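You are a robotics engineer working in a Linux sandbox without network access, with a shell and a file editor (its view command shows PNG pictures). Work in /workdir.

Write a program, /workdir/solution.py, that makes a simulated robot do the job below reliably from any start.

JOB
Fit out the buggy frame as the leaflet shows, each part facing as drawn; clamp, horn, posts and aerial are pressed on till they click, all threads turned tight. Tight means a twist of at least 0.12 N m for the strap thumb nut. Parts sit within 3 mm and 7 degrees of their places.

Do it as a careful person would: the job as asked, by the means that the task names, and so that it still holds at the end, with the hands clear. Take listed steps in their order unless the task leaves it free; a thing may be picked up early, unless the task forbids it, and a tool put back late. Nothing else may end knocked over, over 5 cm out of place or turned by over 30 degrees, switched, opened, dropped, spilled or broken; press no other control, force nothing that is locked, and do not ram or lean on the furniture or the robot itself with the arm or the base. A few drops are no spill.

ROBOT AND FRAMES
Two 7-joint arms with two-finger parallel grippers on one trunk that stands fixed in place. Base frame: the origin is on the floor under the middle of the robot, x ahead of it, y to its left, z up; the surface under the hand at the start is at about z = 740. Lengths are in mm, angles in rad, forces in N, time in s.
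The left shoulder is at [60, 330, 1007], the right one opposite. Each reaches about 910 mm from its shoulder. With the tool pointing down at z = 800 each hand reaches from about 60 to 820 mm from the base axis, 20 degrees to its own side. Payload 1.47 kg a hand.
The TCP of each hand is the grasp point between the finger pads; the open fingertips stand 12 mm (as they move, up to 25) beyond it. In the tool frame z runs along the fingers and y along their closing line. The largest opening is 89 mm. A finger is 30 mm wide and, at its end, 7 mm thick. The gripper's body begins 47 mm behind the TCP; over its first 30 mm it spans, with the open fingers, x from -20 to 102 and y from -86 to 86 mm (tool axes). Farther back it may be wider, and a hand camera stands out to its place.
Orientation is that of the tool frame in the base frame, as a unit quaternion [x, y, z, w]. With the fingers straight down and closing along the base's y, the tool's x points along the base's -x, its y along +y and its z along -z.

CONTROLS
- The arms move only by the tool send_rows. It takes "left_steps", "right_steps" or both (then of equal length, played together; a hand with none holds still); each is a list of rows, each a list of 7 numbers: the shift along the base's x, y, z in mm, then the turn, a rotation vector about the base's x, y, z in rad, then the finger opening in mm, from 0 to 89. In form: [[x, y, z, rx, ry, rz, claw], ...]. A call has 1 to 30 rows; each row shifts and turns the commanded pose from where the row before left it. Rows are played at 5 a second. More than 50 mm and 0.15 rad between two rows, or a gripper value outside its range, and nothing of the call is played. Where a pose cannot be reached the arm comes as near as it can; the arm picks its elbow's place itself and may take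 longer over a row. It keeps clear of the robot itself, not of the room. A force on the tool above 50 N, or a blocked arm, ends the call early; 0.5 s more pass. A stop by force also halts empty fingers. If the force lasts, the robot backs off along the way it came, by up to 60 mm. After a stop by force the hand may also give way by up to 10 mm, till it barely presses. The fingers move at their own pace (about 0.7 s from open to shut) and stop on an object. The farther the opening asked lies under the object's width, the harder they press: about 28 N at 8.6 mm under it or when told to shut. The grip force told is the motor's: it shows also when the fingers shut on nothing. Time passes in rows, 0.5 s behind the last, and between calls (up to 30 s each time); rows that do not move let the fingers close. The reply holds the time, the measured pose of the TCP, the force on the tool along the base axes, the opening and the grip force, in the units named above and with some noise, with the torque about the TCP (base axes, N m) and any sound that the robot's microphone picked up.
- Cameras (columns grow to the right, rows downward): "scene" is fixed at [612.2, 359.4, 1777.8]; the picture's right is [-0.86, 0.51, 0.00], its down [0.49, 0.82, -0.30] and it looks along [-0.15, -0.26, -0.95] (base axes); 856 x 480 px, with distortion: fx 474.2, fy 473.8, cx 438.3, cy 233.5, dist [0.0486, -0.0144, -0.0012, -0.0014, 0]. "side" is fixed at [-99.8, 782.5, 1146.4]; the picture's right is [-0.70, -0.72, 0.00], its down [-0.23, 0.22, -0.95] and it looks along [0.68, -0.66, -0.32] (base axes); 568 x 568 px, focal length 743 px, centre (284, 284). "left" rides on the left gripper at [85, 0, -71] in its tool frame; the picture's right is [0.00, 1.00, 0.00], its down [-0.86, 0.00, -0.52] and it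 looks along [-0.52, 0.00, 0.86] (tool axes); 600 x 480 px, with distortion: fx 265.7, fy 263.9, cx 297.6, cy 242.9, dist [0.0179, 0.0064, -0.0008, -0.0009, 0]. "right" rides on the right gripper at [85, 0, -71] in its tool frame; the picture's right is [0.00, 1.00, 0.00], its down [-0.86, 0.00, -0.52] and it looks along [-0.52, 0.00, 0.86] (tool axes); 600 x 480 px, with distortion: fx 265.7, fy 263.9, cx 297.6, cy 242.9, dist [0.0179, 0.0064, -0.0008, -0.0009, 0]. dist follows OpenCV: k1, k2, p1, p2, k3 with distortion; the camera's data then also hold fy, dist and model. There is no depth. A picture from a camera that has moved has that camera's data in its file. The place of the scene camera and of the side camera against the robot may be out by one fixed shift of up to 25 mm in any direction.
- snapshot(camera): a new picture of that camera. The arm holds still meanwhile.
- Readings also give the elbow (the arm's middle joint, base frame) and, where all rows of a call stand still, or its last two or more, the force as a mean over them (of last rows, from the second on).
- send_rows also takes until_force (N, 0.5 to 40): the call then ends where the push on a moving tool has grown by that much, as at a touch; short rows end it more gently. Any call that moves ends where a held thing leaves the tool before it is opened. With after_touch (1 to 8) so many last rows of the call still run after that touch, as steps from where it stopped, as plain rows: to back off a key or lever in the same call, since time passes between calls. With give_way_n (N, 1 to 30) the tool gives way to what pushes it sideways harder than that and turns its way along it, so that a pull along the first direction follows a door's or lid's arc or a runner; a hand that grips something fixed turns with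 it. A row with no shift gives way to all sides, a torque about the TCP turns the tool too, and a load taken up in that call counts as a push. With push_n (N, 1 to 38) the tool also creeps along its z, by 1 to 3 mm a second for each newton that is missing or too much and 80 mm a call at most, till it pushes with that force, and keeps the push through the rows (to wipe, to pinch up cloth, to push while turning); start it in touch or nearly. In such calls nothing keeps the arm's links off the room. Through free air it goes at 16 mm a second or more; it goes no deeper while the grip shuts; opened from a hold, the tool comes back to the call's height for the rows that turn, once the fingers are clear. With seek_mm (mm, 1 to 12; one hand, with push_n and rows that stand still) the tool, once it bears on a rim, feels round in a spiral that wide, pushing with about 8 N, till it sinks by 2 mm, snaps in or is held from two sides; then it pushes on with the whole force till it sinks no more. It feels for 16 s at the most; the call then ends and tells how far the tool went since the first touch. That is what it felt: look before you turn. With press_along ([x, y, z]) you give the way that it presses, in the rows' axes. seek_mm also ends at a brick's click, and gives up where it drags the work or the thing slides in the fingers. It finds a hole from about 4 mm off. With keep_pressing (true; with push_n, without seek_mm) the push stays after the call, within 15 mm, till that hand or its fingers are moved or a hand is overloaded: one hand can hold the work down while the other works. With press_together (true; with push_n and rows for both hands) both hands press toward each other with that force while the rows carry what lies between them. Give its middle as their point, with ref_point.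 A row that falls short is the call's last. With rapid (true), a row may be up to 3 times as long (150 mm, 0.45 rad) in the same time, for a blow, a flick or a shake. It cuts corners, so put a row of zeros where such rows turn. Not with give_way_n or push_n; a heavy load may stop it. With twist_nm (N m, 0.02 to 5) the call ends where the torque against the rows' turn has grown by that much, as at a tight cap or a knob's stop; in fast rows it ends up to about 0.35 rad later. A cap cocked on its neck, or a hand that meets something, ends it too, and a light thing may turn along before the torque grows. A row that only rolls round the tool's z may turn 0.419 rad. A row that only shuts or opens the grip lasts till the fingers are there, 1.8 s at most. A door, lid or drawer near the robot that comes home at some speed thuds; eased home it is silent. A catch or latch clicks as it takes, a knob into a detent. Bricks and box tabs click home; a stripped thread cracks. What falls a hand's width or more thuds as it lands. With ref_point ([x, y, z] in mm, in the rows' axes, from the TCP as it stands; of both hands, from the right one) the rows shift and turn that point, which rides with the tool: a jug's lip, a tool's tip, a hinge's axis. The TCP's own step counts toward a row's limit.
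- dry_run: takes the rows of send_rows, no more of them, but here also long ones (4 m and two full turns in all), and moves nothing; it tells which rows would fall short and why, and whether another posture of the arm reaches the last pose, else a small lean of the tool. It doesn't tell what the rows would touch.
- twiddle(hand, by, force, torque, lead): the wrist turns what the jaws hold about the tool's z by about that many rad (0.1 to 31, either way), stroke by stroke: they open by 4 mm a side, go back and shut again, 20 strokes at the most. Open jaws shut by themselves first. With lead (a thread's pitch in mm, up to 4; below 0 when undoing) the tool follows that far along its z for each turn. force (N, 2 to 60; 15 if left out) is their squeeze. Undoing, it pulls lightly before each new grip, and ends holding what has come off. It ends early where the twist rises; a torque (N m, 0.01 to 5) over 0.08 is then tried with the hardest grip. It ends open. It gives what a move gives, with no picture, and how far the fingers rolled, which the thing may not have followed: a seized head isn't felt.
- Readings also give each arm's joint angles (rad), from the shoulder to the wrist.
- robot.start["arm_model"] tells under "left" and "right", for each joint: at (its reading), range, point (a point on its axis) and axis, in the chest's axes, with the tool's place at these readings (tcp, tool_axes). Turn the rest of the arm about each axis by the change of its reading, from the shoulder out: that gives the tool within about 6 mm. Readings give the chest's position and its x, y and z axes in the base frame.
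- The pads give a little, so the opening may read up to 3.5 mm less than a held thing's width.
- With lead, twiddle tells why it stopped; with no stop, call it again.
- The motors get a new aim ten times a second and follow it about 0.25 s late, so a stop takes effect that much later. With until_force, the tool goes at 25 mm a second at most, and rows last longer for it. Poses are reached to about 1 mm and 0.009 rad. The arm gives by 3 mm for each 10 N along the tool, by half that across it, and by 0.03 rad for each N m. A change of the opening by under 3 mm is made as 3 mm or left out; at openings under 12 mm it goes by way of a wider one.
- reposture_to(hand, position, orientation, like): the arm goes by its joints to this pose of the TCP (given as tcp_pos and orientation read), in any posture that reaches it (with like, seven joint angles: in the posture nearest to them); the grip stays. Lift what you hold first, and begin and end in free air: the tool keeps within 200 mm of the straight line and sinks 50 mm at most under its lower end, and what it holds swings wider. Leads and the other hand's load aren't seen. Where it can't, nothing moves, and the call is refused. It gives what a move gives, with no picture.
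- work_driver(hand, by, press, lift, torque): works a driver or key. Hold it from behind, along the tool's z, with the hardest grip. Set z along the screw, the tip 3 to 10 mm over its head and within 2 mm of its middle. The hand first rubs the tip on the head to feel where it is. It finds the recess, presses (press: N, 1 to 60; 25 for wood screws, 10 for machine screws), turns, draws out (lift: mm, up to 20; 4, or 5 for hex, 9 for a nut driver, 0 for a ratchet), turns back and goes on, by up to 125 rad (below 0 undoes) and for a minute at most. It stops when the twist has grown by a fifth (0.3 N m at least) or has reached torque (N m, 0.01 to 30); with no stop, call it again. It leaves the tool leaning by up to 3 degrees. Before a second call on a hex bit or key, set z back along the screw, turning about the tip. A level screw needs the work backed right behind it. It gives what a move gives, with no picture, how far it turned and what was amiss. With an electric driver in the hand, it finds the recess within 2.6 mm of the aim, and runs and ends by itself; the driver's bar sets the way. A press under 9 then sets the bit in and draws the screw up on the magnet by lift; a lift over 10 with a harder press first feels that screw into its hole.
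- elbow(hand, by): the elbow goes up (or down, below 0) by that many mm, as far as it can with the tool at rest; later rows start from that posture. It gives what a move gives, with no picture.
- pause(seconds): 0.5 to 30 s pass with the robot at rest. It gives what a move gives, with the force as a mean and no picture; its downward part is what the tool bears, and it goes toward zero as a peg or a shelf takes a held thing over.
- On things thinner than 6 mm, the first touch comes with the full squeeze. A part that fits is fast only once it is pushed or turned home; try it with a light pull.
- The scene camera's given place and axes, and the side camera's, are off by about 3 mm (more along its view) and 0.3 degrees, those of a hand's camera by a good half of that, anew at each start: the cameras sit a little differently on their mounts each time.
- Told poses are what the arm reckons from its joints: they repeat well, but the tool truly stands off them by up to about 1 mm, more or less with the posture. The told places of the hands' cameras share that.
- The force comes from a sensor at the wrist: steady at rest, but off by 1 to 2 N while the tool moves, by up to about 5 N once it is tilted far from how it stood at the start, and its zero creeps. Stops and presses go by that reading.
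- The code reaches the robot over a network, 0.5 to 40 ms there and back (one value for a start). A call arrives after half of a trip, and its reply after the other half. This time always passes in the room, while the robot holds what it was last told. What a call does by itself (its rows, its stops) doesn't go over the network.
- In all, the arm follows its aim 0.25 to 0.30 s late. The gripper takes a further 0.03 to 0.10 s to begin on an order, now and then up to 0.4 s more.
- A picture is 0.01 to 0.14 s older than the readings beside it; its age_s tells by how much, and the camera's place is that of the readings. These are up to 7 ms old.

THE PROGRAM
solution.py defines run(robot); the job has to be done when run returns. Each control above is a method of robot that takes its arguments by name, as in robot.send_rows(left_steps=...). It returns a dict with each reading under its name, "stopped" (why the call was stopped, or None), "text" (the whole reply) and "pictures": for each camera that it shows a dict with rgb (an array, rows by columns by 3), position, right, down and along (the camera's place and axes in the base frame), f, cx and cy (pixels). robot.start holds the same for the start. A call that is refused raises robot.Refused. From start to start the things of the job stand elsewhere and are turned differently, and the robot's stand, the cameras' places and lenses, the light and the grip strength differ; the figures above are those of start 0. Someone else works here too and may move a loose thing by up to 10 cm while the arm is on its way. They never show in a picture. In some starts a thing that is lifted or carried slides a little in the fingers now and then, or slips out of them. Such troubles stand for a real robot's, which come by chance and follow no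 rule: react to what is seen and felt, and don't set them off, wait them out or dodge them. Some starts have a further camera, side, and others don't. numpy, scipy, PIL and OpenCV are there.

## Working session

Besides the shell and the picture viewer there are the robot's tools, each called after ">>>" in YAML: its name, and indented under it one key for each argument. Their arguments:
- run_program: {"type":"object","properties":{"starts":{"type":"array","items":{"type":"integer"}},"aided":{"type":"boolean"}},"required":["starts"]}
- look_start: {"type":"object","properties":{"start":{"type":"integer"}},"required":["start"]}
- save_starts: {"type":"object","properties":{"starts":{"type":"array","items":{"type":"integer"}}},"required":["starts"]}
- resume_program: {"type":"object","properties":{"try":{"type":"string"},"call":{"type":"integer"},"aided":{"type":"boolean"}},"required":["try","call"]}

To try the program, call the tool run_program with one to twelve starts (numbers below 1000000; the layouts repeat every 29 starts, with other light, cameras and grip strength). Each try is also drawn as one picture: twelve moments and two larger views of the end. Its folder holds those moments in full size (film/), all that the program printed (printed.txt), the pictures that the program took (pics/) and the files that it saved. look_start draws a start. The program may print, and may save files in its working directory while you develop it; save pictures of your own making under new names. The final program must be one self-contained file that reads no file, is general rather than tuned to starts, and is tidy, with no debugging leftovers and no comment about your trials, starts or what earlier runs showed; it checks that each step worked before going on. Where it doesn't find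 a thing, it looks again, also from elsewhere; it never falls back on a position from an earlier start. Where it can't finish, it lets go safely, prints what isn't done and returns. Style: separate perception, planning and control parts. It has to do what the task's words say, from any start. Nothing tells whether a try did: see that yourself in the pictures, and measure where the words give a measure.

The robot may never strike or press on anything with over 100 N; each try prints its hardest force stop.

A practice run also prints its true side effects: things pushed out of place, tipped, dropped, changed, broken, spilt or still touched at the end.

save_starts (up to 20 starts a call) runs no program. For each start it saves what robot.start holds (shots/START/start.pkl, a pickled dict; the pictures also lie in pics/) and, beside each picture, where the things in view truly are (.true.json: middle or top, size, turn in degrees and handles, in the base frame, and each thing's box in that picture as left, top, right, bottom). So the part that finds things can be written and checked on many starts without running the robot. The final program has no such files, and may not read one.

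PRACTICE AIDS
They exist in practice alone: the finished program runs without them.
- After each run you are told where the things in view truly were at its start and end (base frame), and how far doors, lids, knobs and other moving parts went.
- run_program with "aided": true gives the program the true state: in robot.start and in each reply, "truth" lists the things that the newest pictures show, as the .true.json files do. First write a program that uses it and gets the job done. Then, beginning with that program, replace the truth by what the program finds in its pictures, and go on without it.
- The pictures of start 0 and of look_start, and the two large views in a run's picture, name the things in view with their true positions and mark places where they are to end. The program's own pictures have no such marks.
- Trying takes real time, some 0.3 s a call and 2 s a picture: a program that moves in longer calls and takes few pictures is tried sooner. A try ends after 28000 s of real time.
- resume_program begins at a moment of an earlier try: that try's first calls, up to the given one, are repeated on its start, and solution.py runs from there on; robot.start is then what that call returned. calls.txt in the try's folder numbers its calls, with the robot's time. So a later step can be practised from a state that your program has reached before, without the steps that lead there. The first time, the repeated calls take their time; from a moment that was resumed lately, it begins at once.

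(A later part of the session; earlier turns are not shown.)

```bash
cd /workdir; wc -l dev/src/*; cat dev/src/e_planning.py
```

```text
   216 dev/src/a_geometry.py
   281 dev/src/b_models.py
   280 dev/src/c_vision.py
   463 dev/src/d_search.py
   485 dev/src/e_planning.py
   704 dev/src/f_control.py
  2429 total
# ======================================================================================
# Planning
# ======================================================================================

DOWN = np.diag([-1.0, 1.0, -1.0])
SPAN = 638  # how far the wrist is taken from the shoulder, a little short of the stretched arm
PARK = np.array([290.0, 630.0, 1030.0])  # where the left hand waits; the right one mirrors it


def tool_pose(position, yaw, lean=(0, 0, 0)):
    """A pose of the tool: turned by yaw from straight down, then leant by a rotation vector."""
    return pose(position, turn(lean) @ turn(Z * yaw) @ DOWN)


def wrist_of(tools):
    return tools[..., :3, 3] - 250 * tools[..., :3, 2]


def lean_and_yaw(tool):
    across = np.cross(-Z, tool[:3, 2])
    lean = unit(across) * np.arccos(np.clip(-tool[2, 2], -1, 1))
    return lean, yaw_of(turn(-lean) @ tool[:3, :3] @ DOWN)


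class Arm:
    """The kinematics of one arm, in the postures that keep its elbow up."""

    def __init__(self, start, side):
        model = start["arm_model"][side]
        chest = pose(start["chest position"], np.array(start["chest axes"]).T)
        self.at = np.array(model["at"])
        self.low, self.high = (np.array(model["range"]) + [0.12, -0.12]).T
        self.points = carry(chest, model["point"])
        self.axes = unit(np.array(model["axis"]) @ chest[:3, :3].T)
        self.tool = chest @ pose(model["tcp"], np.array(model["tool_axes"]).T)
        self.shoulder = self.points[0]
        self.sense = np.sign(self.axes[0, 2])
        self.barred = []  # poses of the tool that the arm did not get to

    def forward(self, angles):
        """For many postures the tool's pose, and a point on each joint's axis and that axis."""
        moved = np.tile(np.eye(4), (len(angles), 1, 1))
        points, axes = [], []
        for point, axis, by in zip(self.points, self.axes, (angles - self.at).T):
            points.append(moved[:, :3, :3] @ point + moved[:, :3, 3])
            axes.append(moved[:, :3, :3] @ axis)
            step = np.tile(np.eye(4), (len(angles), 1, 1))
            step[:, :3, :3] = turn(np.outer(by, axis))
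            step[:, :3, 3] = point - step[:, :3, :3] @ point
            moved = moved @ step
        return moved @ self.tool, np.stack(points, 1), np.stack(axes, 1)

    def bearing(self, tools):
        """The direction from the shoulder to the wrist."""
        wrist = wrist_of(tools) - self.shoulder
        return np.arctan2(wrist[..., 1], wrist[..., 0])

    def solve(self, tools, span=SPAN):
        """For many poses of the tool: the joint angles, and if they serve."""
        angles = np.tile([0, 0.1, 0, 1.7, 0, 1.2, 0], (len(tools), 1)).astype(float)
        angles[:, 0] = self.sense * self.bearing(tools)
        facing = np.arctan2(tools[:, 0, 1], -tools[:, 1, 1])
        angles[:, 6] = angles[:, 0] - self.sense * facing
        free = [0, 1, 3, 4, 5, 6]
        for _ in range(16):
            reached, points, axes = self.forward(angles)
            miss = np.hstack([tools[:, :3, 3] - reached[:, :3, 3],
                              300 * rotvec_of(tools[:, :3, :3] @ reached[:, :3, :3].transpose(0, 2, 1))])
            rates = np.dstack([np.cross(axes, reached[:, None, :3, 3] - points), 300 * axes])[:, free]
            step = np.linalg.solve(rates @ rates.transpose(0, 2, 1) + 100 * np.eye(6),
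                                   rates @ miss[..., None])[..., 0]
            angles[:, free] += step / np.maximum(np.abs(step).max(1, keepdims=True) / 0.5, 1)
        angles[:, 6] = wrapped(angles[:, 6])
        good = ((np.abs(miss).max(1) < 0.5) & np.all((angles > self.low) & (angles < self.high), 1)
                & (angles[:, 3] < 2.9) & (angles[:, 5] > 0.3) & (np.abs(angles[:, 4]) < 2.0)
                & (np.linalg.norm(points[:, 5] - self.shoulder, axis=1) < span))
        return angles, good

    def misgivings(self, tools):
        """A cost for poses near the trunk, near the other arm as it waits, or like one that was not reached."""
        wrists, other = wrist_of(tools)[..., :2], self.shoulder[:2] * (1, -1)
        line = PARK[:2] * np.sign(other) - other
        along = np.clip((wrists - other) @ line / (line @ line), 0, 1)
        room = np.linalg.norm(wrists - other - along[..., None] * line, axis=-1)
        costs = np.where((room < 180) | (wrists[..., 0] < 90), np.inf, np.maximum(260 - room, 0) / 12)
        for barred in self.barred:
            off = np.abs(tools - barred)
            costs += np.where(off[..., :3, 3].max(-1) < 70,
                              np.where(off[..., :3, :3].max((-1, -2)) < 0.25, np.inf, 4), 0)
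        return costs

    def winding(self, start, angles, goal, goal_angles):
        """The change of yaw from start to goal that keeps the last joint within its range."""
        rough = (self.sense * (angles[6] - goal_angles[6])
                 + wrapped(self.bearing(goal) - self.bearing(start)))
        return rough + wrapped(lean_and_yaw(goal)[1] - lean_and_yaw(start)[1] - rough)


def between(start, goal, winding=None, step=40.0):
    """Poses of the tool, one for each row, that lead evenly from start to goal."""
    (lean, yaw), (last_lean, last_yaw) = lean_and_yaw(start), lean_and_yaw(goal)
    winding = wrapped(last_yaw - yaw) if winding is None else winding
    shift, tilt = goal[:3, 3] - start[:3, 3], last_lean - lean
    swing = np.hypot(winding, np.linalg.norm(tilt)) + 0.5 * np.linalg.norm(tilt)
    count = int(np.ceil(max(np.linalg.norm(shift) / step, swing / 0.14) - 1e-4))
    return [tool_pose(start[:3, 3] + k * shift, yaw + k * winding, lean + k * tilt)
            for k in np.arange(1, count + 1) / max(count, 1)]


PLAY = 12    # how much wider than a thing the fingers come to it
RELEASE = 4  # and leave it


def pinch_grips(shape, point, line, width, ways, cost):
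    """The grips at one pinch with the fingers pointing these ways: (tool's pose, width, how poor it is)."""
    skin = shape.skin[::len(shape.skin) // 400 + 1]
    for along, side in itertools.product(ways, (1, -1)):
        axes = np.array([np.cross(side * line, along), side * line, along]).T
        local = (skin - point) @ axes
        wide = local[np.abs(local[:, 1]) > width / 2 + 0.8]
        for depth, offset in itertools.product((4.5, 6, 7.5, 11), (0, 6, -6, 9, -9, 11, -11)):
            tcp = np.array([offset, 0, depth - fingertip(width)])
            if np.any((np.abs(wide[:, 0] - offset) < 17.5) & (wide[:, 2] < depth + 1.5)):
                continue
            behind = local[local[:, 2] < tcp[2] - 40] - tcp
            if min(part.distance(behind, 6).min(initial=6) for part in (PALM, CASING)) >= 6:
                shallow = max(8 - min(depth - 1.8, 14.4 - abs(offset)), 0)
                yield pose(point + axes @ tcp, axes), width, cost + 0.5 * shallow + 0.05 * abs(offset) - 0.02 * depth


@functools.cache
def square_grips(name, spare=False):
    """The grips, in a thing's axes, whose pads lie square on it: at its usual pinches or at its spare ones."""
    kind, grips = KINDS[name], []
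    for number, (point, line, width) in enumerate(kind.spares if spare else kind.pinches):
        line = unit(line)
        ways = turn(np.outer(np.radians(np.arange(0, 360, 10)), line)) @ (-Z if abs(line[2]) < 0.9 else X)
        grips += pinch_grips(kind.shape, point, line, width, ways, 8 if spare else number)
    return grips


def skew_grips(thing, cramped):
    """Grips that close askew on a thing as it lies: good for fetching it, not for seating it.

    For a cramped place they are also off centre, and close not quite level.
    """
    kind, up, grips = thing.kind, thing.place[2, :3], []
    shifts = list(itertools.product((0, 9, -9, 17, -17), (0, 0.2, -0.2))) if cramped else [(0, 0)]
    for point, square, _ in kind.pinches:
        if abs(unit(square) @ up) > 0.3:
            continue
        most = 90 if kind.turns == ROUND and abs(up[2]) > 0.9 else 45
        for skew in np.radians(np.arange(-most, most + 1, 7.5)):
            across = turn(up * skew) @ unit(np.cross(up, square))
            line, offsets = np.cross(across, up), kind.shape.skin - point
            extent = offsets[np.abs(offsets @ across) < 20] @ line
            ways = turn(np.outer(np.radians(np.arange(-60, 61, 10 if cramped else 5)), line)) @ -up
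            for aside, roll in shifts:
                width, rolled = np.ptp(extent) + 2 * abs(aside), turn(across * roll)
                middle = point + line * (aside + (extent.max() + extent.min()) / 2) + up * abs(roll) * (width / 2 + 7)
                if width < 80 and abs(roll) * width < 7:
                    grips += pinch_grips(kind.shape, middle, rolled @ line, width, ways @ rolled.T,
                                         3 * abs(skew) + 0.5 * abs(aside))
    return grips


def spread(solids, spacing):
    """Points on the faces and edges of solids, about so far apart."""
    shape = Shape(solids, spacing / 4)
    points = np.vstack([shape.edge_points, shape.skin])
    points = points[np.argsort(np.linalg.norm(wrapped(points, spacing), axis=1))]
    return np.vstack([shape.corners, points[np.unique(np.round(points / spacing), axis=0, return_index=True)[1]]])


class Terrain:
    """The heights of all that the gripper has to keep clear of."""

    FINGERS = np.vstack([FINGER.corners, FINGER.edge_points[::3]])
    LINKS = spread(LINK.solids, 12)
    BODY = spread(PALM.solids + CASING.solids + [peg("white", 0, 0, -290, -185, 55, sides=12)], 12)

    def __init__(self, scene, *without):
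        unknown = cv2.resize(scene.unknown, FINE.size[::-1], interpolation=cv2.INTER_NEAREST)
        self.heights = np.maximum(FINE.heights(scene.bodies(*without), scene.level), unknown)
        self.near, self.middling, self.wide = (cv2.dilate(self.heights, np.ones((size, size), np.uint8))
                                               for size in (3, 7, 17))

    @staticmethod
    def over(heights, tools, points):
        """For each pose of the tool, how high its lowest point is over the heights."""
        points = points @ tools[:, :3, :3].transpose(0, 2, 1) + tools[:, None, :3, 3]
        return (points[..., 2] - heights[FINE.index(points)]).min(1)

    def clearances(self, tools, openings, for_fingers, for_body):
        """How far the fingers, and the rest of the gripper, are over the heights given for them."""
        openings = np.broadcast_to(openings, len(tools))
        tips = np.c_[0 * openings, openings / 2, fingertip(openings)][:, None]
        fingers, links = (np.hstack([points + tips, (points + tips) * (1, -1, 1)])
                          for points in (self.FINGERS, self.LINKS))
        return (self.over(for_fingers, tools, fingers),
                np.minimum(self.over(for_body, tools, links), self.over(for_body, tools, self.BODY)))

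    def gaps(self, tools, opening):
        """How far the whole gripper is over all that is near it."""
        return np.minimum(*self.clearances(tools, opening, self.wide, self.wide))

    def admits(self, tools, widths, play, tight=False):
        """Whether the gripper can close at these poses, and come there with its fingers opened by play."""
        heights, spare = ((self.heights, self.middling), 0.3) if tight else ((self.near, self.wide), 1.0)
        good = np.ones(len(tools), bool)
        for back, wider in ((0, 0), (0, play), (12, play), (30, play), (60, play)):
            some = np.flatnonzero(good)
            fingers, body = self.clearances(tools[some] @ pose(-back * Z), np.minimum(widths[some] + wider, 89),
                                            *heights)
            good[some] = (fingers > 0.8 * spare) & (body > 5 * spare)
        return good

    def room(self, tool, width):
        """By how much the fingers can open round a thing at this pose; 0 if they hardly can."""
        return next((play for play in (PLAY, 8, 6, RELEASE)
                     if self.admits(tool[None], np.array([width]), play, tight=True)), 0)


@dataclass
class Leg:
    """One pick and put: by which hand, with which grip, and from and to which poses of the thing."""
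    side: str
    grip: np.ndarray
    width: float
    source: np.ndarray
    target: np.ndarray
    cost: float
    square: bool
    last: bool = True


class Stances:
    """For one arm and each grip, the best of some poses of a thing; closely checked only on demand."""

    def __init__(self, planner, side, places, play, extra=0.0, seating=False):
        self.arm, self.places, self.play = planner.arms[side], np.array(places), play
        self.terrain, self.grips, self.widths = planner.terrain, planner.grips, planner.widths
        tools = self.places[:, None] @ planner.grips
        tilt = np.arccos(np.clip(-tools[..., 2, 2], -1, 1))
        roll = np.abs(tools[..., 2, 1])
        span = np.linalg.norm(wrist_of(tools) - self.arm.shoulder, axis=-1)
        lowest = (tools[..., 2, 3] + fingertip(planner.widths) * tools[..., 2, 2] - 13.5 * np.abs(tools[..., 2, 0])
                  - planner.widths / 2 * roll)
        good = ((tilt < (1.6 if planner.thing.fallen else 1.25)) & (tools[..., 2, 0] > -0.7)
                & (span < 730) & (span > 170) & (lowest > planner.scene.level))
        slant = tilt + 2 * roll
        costs = 3 * slant + seating * (2 * slant + 20 * np.maximum(slant - 0.36, 0)) + np.reshape(extra, (-1, 1))
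        costs += 15 * np.maximum(tilt - 1.25, 0)
        costs += np.maximum(span - 640, 0) / 60 + np.maximum(300 - span, 0) / 40 + self.arm.misgivings(tools)
        self.costs = np.where(good, costs, np.inf)
        self.sure = np.zeros(self.costs.shape, bool)
        for failed in planner.shunned:
            off = np.abs(tools - failed)
            self.costs += 3 * ((off[..., :3, 3].max(-1) < 30) & (off[..., :3, :3].max((-1, -2)) < 0.25))

    def prefer(self, tool, extra):
        """Makes those poses cheaper that are turned like the tool."""
        self.costs += extra + 0.25 * (3 - np.einsum("pij,gjk,ik->pg", self.places[:, :3, :3],
                                                    self.grips[:, :3, :3], tool[:3, :3], optimize=True))

    def check(self, grips):
        """Tries the cheapest poses for these grips against the terrain and the arm's reach."""
        doubtful = np.where(self.sure[:, grips], np.inf, self.costs[:, grips])
        doubtful[np.argsort(np.argsort(doubtful, 0), 0) >= 4] = np.inf
        known = np.where(self.sure[:, grips], self.costs[:, grips], np.inf).min(0)
        at, by = np.nonzero(np.isfinite(doubtful) & (doubtful <= known))
        by = grips[by]
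        tools = self.places[at] @ self.grips[by]
        good = self.terrain.admits(tools, self.widths[by], min(self.play, 6), tight=True)
        for poses, span in ((tools, SPAN), (tools + pose(40 * Z) - np.eye(4), SPAN), (tools @ pose(-60 * Z), SPAN + 8)):
            if good.any():
                good[good] = self.arm.solve(poses[good], span)[1]
        self.sure[at, by] = True
        self.costs[at[~good], by[~good]] = np.inf
        self.costs[at[good], by[good]] += 4 * ~self.terrain.admits(tools[good], self.widths[by[good]], self.play)


class Planner:
    """Chooses hands, grips and resting places that take a thing to its seat."""

    def __init__(self, hands, scene, thing, step=None, shunned=(), grips="square"):
        """shunned are poses of the tool that went wrong before; grips is "square", "skew" or "cramped"."""
        self.scene, self.thing, self.step, self.shunned = scene, thing, step, shunned
        self.square = square = grips == "square"
        self.holder = next((hand for hand in hands.values() if hand.thing is thing), None)
        self.arms = {side: hand.arm for side, hand in hands.items() if self.holder in (None, hand)}
        self.terrain = Terrain(scene, thing)
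        spares = square_grips(thing.name, True) if thing.fallen and not self.holder else []
        if self.holder:
            choice = [(inverse(self.holder.hold), self.holder.width, 0.0)]
        else:
            choice = ([] if square else skew_grips(thing, grips == "cramped")) or square_grips(thing.name)
        self.grips, self.widths, self.costs = map(np.array, zip(*choice, *spares))
        self.spare = np.arange(len(self.grips)) >= len(choice)
        sources = thing.kind.variants(thing.place) if square and not self.holder else [thing.place]
        self.picks = self.stances(sources, PLAY)
        for side, picks in self.picks.items():
            picks.prefer(hands[side].tool, 1.0 * hands[side].parked)
            if self.holder:
                picks.costs[:], picks.sure[:] = 0, True

    def stances(self, *details):
        return {side: Stances(self, side, *details) for side in self.arms}

    def seats(self):
        """The stances at the seat: not with a spare grip, and with a nut on the tool's axis to be turned."""
        seats = self.stances(self.thing.kind.variants(self.scene.seat(self.step)), RELEASE, 0, True)
        off_axis = np.linalg.norm(self.grips[:, :2, 3] + 15 * self.grips[:, :2, 2], axis=1)
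        askew = ((self.grips[:, 2, 2] > -0.997) | (off_axis > 2)) & (self.step.fastening == "thread")
        for stances in seats.values():
            stances.costs[:, self.spare | askew] = np.inf
        return seats

    def leg(self, picks, puts):
        """The cheapest leg from one of the picks to one of the puts."""
        while True:
            totals = {side: self.costs + picks[side].costs.min(0) + puts[side].costs.min(0) for side in self.arms}
            side = min(totals, key=lambda side: totals[side].min())
            order = np.argsort(totals[side])[:min(40, np.isfinite(totals[side]).sum())]
            if not len(order):
                return None
            ends = picks[side], puts[side]
            chosen = [end.costs[:, order[0]].argmin() for end in ends]
            doubtful = [end for end, at in zip(ends, chosen) if not end.sure[at, order[0]]]
            if not doubtful:
                source, target = (end.places[at] for end, at in zip(ends, chosen))
                return Leg(side, self.grips[order[0]], self.widths[order[0]], source, target,
                           totals[side][order[0]], self.square)
            doubtful[0].check(order)

    def spots(self):
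        """Some free places on the table, the handiest first."""
        scene = self.scene
        free = scene.bare * ROUGH.shrunk(scene.top, 12) * (scene.unknown <= scene.level)
        free[ROUGH.heights(scene.bodies(self.thing), scene.level) > scene.level] = 0
        room = cv2.distanceTransform(free, cv2.DIST_L2, 5) * ROUGH.cell - max(self.thing.kind.shape.radius, 22)
        bound = scene.seat(self.step)[1, 3] if self.step else self.thing.middle[1]
        handy = np.array([420.0, 0.7 * bound + 0.3 * self.thing.middle[1]])
        costs = np.linalg.norm(ROUGH.centres - handy, axis=-1) + 10 * np.maximum(30 - room, 0)
        shoulder = np.abs(next(iter(self.arms.values())).shoulder[:2])
        costs += 3 * np.maximum(360 - np.linalg.norm(np.abs(ROUGH.centres) - shoulder, axis=-1), 0)
        costs[room <= 8] = np.inf
        for _ in range(5):
            if np.isfinite(costs.min()):
                spot = ROUGH.centres[np.unravel_index(costs.argmin(), costs.shape)]
                costs[ROUGH.around(spot, 70) > 0] = np.inf
                yield spot

    def stop(self, down, stands, spot):
        """The best leg to a rest at a spot; its cost includes the leg from there to the seat.

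        A stand is how the thing is let go: the direction that points down, the height, and a cost.
        """
        kind, level, yaws, dead_end = self.thing.kind, self.scene.level, np.arange(12) * np.pi / 6, None
        puts = self.stances([kind.resting(tipped, *spot, level + drop, yaw)
                             for yaw in yaws for tipped, drop, _ in stands],
                            RELEASE, [cost for _ in yaws for _, _, cost in stands])
        while leg := self.leg(self.picks, puts):
            leg.last = False
            if self.holder:
                return leg
            number = np.abs(puts[leg.side].places - leg.target).sum((1, 2)).argmin() // len(stands)
            rested = kind.resting(down, *spot, level, yaws[number])
            onward = self.leg(self.stances(kind.variants(rested), PLAY), self.seats)
            leg.cost += onward.cost if onward else 100
            if onward or unit(down) @ self.step.seat[2, :3] > -0.5:
                return leg
            dead_end = dead_end or leg
            for put in puts.values():
                put.costs[number * len(stands):(number + 1) * len(stands)] = np.inf
        return dead_end

    def relay(self):
        """A leg that leaves the thing on the table as near as can be to how it is seated."""
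        kind, spots, best = self.thing.kind, list(self.spots()), None
        for down in sorted(kind.rests, key=lambda down: unit(down) @ self.step.seat[2, :3]):
            loose = [(tipped, drop, 2 * number + 1.3 * drop) for drop in (0, 3, 7)
                     for number, tipped in enumerate([down] + kind.tipped(down, self.thing.down))]
            for spot, stands in itertools.product(spots, (loose[:1], loose)):
                best = min(filter(None, [best, self.stop(down, stands, spot)]), key=lambda leg: leg.cost, default=None)
                if best and best.cost < 15:
                    break
            if best and not 29.5 < best.cost < 100:
                break
        return best

    def fetch(self):
        """A leg that brings the thing to a handy place on the table, if it can with the same side down."""
        downs = [self.thing.down] + ([self.grips[0, :3, 2]] if self.holder else [])
        stands = list(itertools.product((0, 4, 12, 25) if self.holder else (0,), np.arange(8) * np.pi / 4))
        for down, spot in itertools.product(downs, self.spots()):
            puts = [self.thing.kind.resting(down, *spot, self.scene.level + drop, yaw) for drop, yaw in stands]
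            if leg := self.leg(self.picks, self.stances(puts, RELEASE, [2 * drop for drop, _ in stands])):
                leg.last = False
                return leg
        return None

    def plan(self):
        """The next leg: straight to the seat, unless that is awkward and a stop on the way makes it easy."""
        if not self.square:
            return self.fetch()
        direct = self.leg(self.picks, self.seats)
        if direct and direct.cost < (25 if self.holder else 11.5):
            return direct
        relay = self.relay()
        return direct if direct and (not relay or direct.cost < relay.cost + 2) else relay


def vantage(hands, terrain, point, distance, earlier):
    """The handiest side and pose of the tool to see a point from, other than from earlier places."""
    best = np.inf, None, None
    for hand in hands:
        outward = unit(np.cross(point - hand.arm.shoulder, Z))
        tools = np.array([tool_pose(point, yaw, lean * outward) for yaw in np.arange(12) * np.pi / 6
                          for lean in (0, 0.3, 0.6)])
        eyes = point - distance * tools[:, :3, :3] @ unit((-0.35, 0, 1))
        tools[:, :3, 3] = eyes - tools[:, :3, :3] @ hand.camera.mount[:3, 3]
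        sights = point + np.linspace(0.3, 1, 12)[:, None, None] * (eyes - point)
        angles, good = hand.arm.solve(tools)
        good &= terrain.gaps(tools, 89) > 20
        good &= np.all(sights[..., 2] > terrain.heights[FINE.index(sights)], 0)
        costs = np.abs(angles - hand.angles).max(1) + hand.parked + 6 * (1 + tools[:, 2, 2])
        costs += hand.arm.misgivings(tools)
        for eye in earlier:
            costs += 12 * np.maximum(0.6 - np.linalg.norm(unit(eyes - point) - unit(eye - point), axis=1), 0)
        costs[~good] = np.inf
        best = min(best, (costs.min(), hand, tools[costs.argmin()]), key=lambda choice: choice[0])
    return best[1:]


def over_crown(arm, crown):
    """The steepest pose of the tool in reach that has the near end of the shut fingertips on a point."""
    reach = crown - arm.shoulder
    tools = np.array([tool_pose(crown, np.arctan2(reach[1], reach[0]), lean * unit(np.cross(reach, Z)))
                      @ pose((-10, 0, 0.7 - fingertip(0))) for lean in np.arange(0, 0.6, 0.05)])
    return tools[arm.solve(tools + pose(40 * Z) - np.eye(4))[1].argmax()]


def rows_along(corners):
    """Poses of the tool, one for each row, through corners given as (pose, change of yaw to it)."""
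    return [tool for (start, _), (goal, winding) in zip(corners, corners[1:])
            for tool in between(start, goal, winding)]


def scrape(tools, openings, load, terrain):
    """By how much the gripper and its load come too near the things, going through these poses."""
    halves = np.array(tools[-1:] + [half for a, b in zip(tools, tools[1:]) for half in between(a, b, step=14)])
    gaps = np.min([terrain.gaps(halves, opening) for opening in openings], 0)
    if load is not None:
        gaps = np.minimum(gaps, terrain.over(terrain.wide, halves, load))
    aside = np.minimum(*(np.linalg.norm(halves[:, :2, 3] - end[:2, 3], axis=1)
                         + 100 * np.abs(halves[:, :3, :3] - end[:3, :3]).max((1, 2)) for end in (tools[0], tools[-1])))
    return np.where(aside > 2, np.minimum(18, 4 + aside / 2) - gaps, 0).max(initial=0)


def ways(arm, start, angles, goal, openings, load, terrain):
    """Lists of poses that lead from start to goal over the things and round the leaflets, the best first."""
    winding = arm.winding(start, angles, goal, arm.solve(goal[None])[0][0])
    (lean, yaw), (last_lean, _) = lean_and_yaw(start), lean_and_yaw(goal)
    queue, allowed = [], np.inf
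    for rise, pull, slant in itertools.product((0, 25, 50, 80, 120, 170, 230), (0, 70, 150, 250), (0, 1)):
        cruise = min(start[2, 3], goal[2, 3]) + rise
        ends = [np.r_[tool[:2, 3], max(tool[2, 3], cruise)] for tool in (start, goal)]
        inner = [end + unit((arm.shoulder - end) * (1, 0.3, 0)) * min(pull, max(end[0] - 380, 0)) for end in ends]
        corners = [(start, 0)] + [(tool_pose(place, yaw, lean), 0) for place in (ends[0], inner[0])[slant:]]
        corners += [(tool_pose(place, yaw + winding, last_lean), by)
                    for place, by in ((inner[1], winding), (ends[1], 0))[:2 - slant]] + [(goal, 0)]
        if pull or not slant:
            tools = rows_along(corners) or [goal]
            heapq.heappush(queue, (len(tools) + slant, len(queue), None, tools))
    while queue:
        cost, number, closeness, tools = heapq.heappop(queue)
        if closeness is None:
            closeness = scrape([start] + tools, openings, load, terrain)
            cost += 5 * closeness + 50 * (~arm.solve(np.array(tools), SPAN + 8)[1]).sum()
            heapq.heappush(queue, (cost, number, closeness, tools))
        elif closeness < allowed:
            allowed = min(allowed, closeness + 3)
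            yield tools
```

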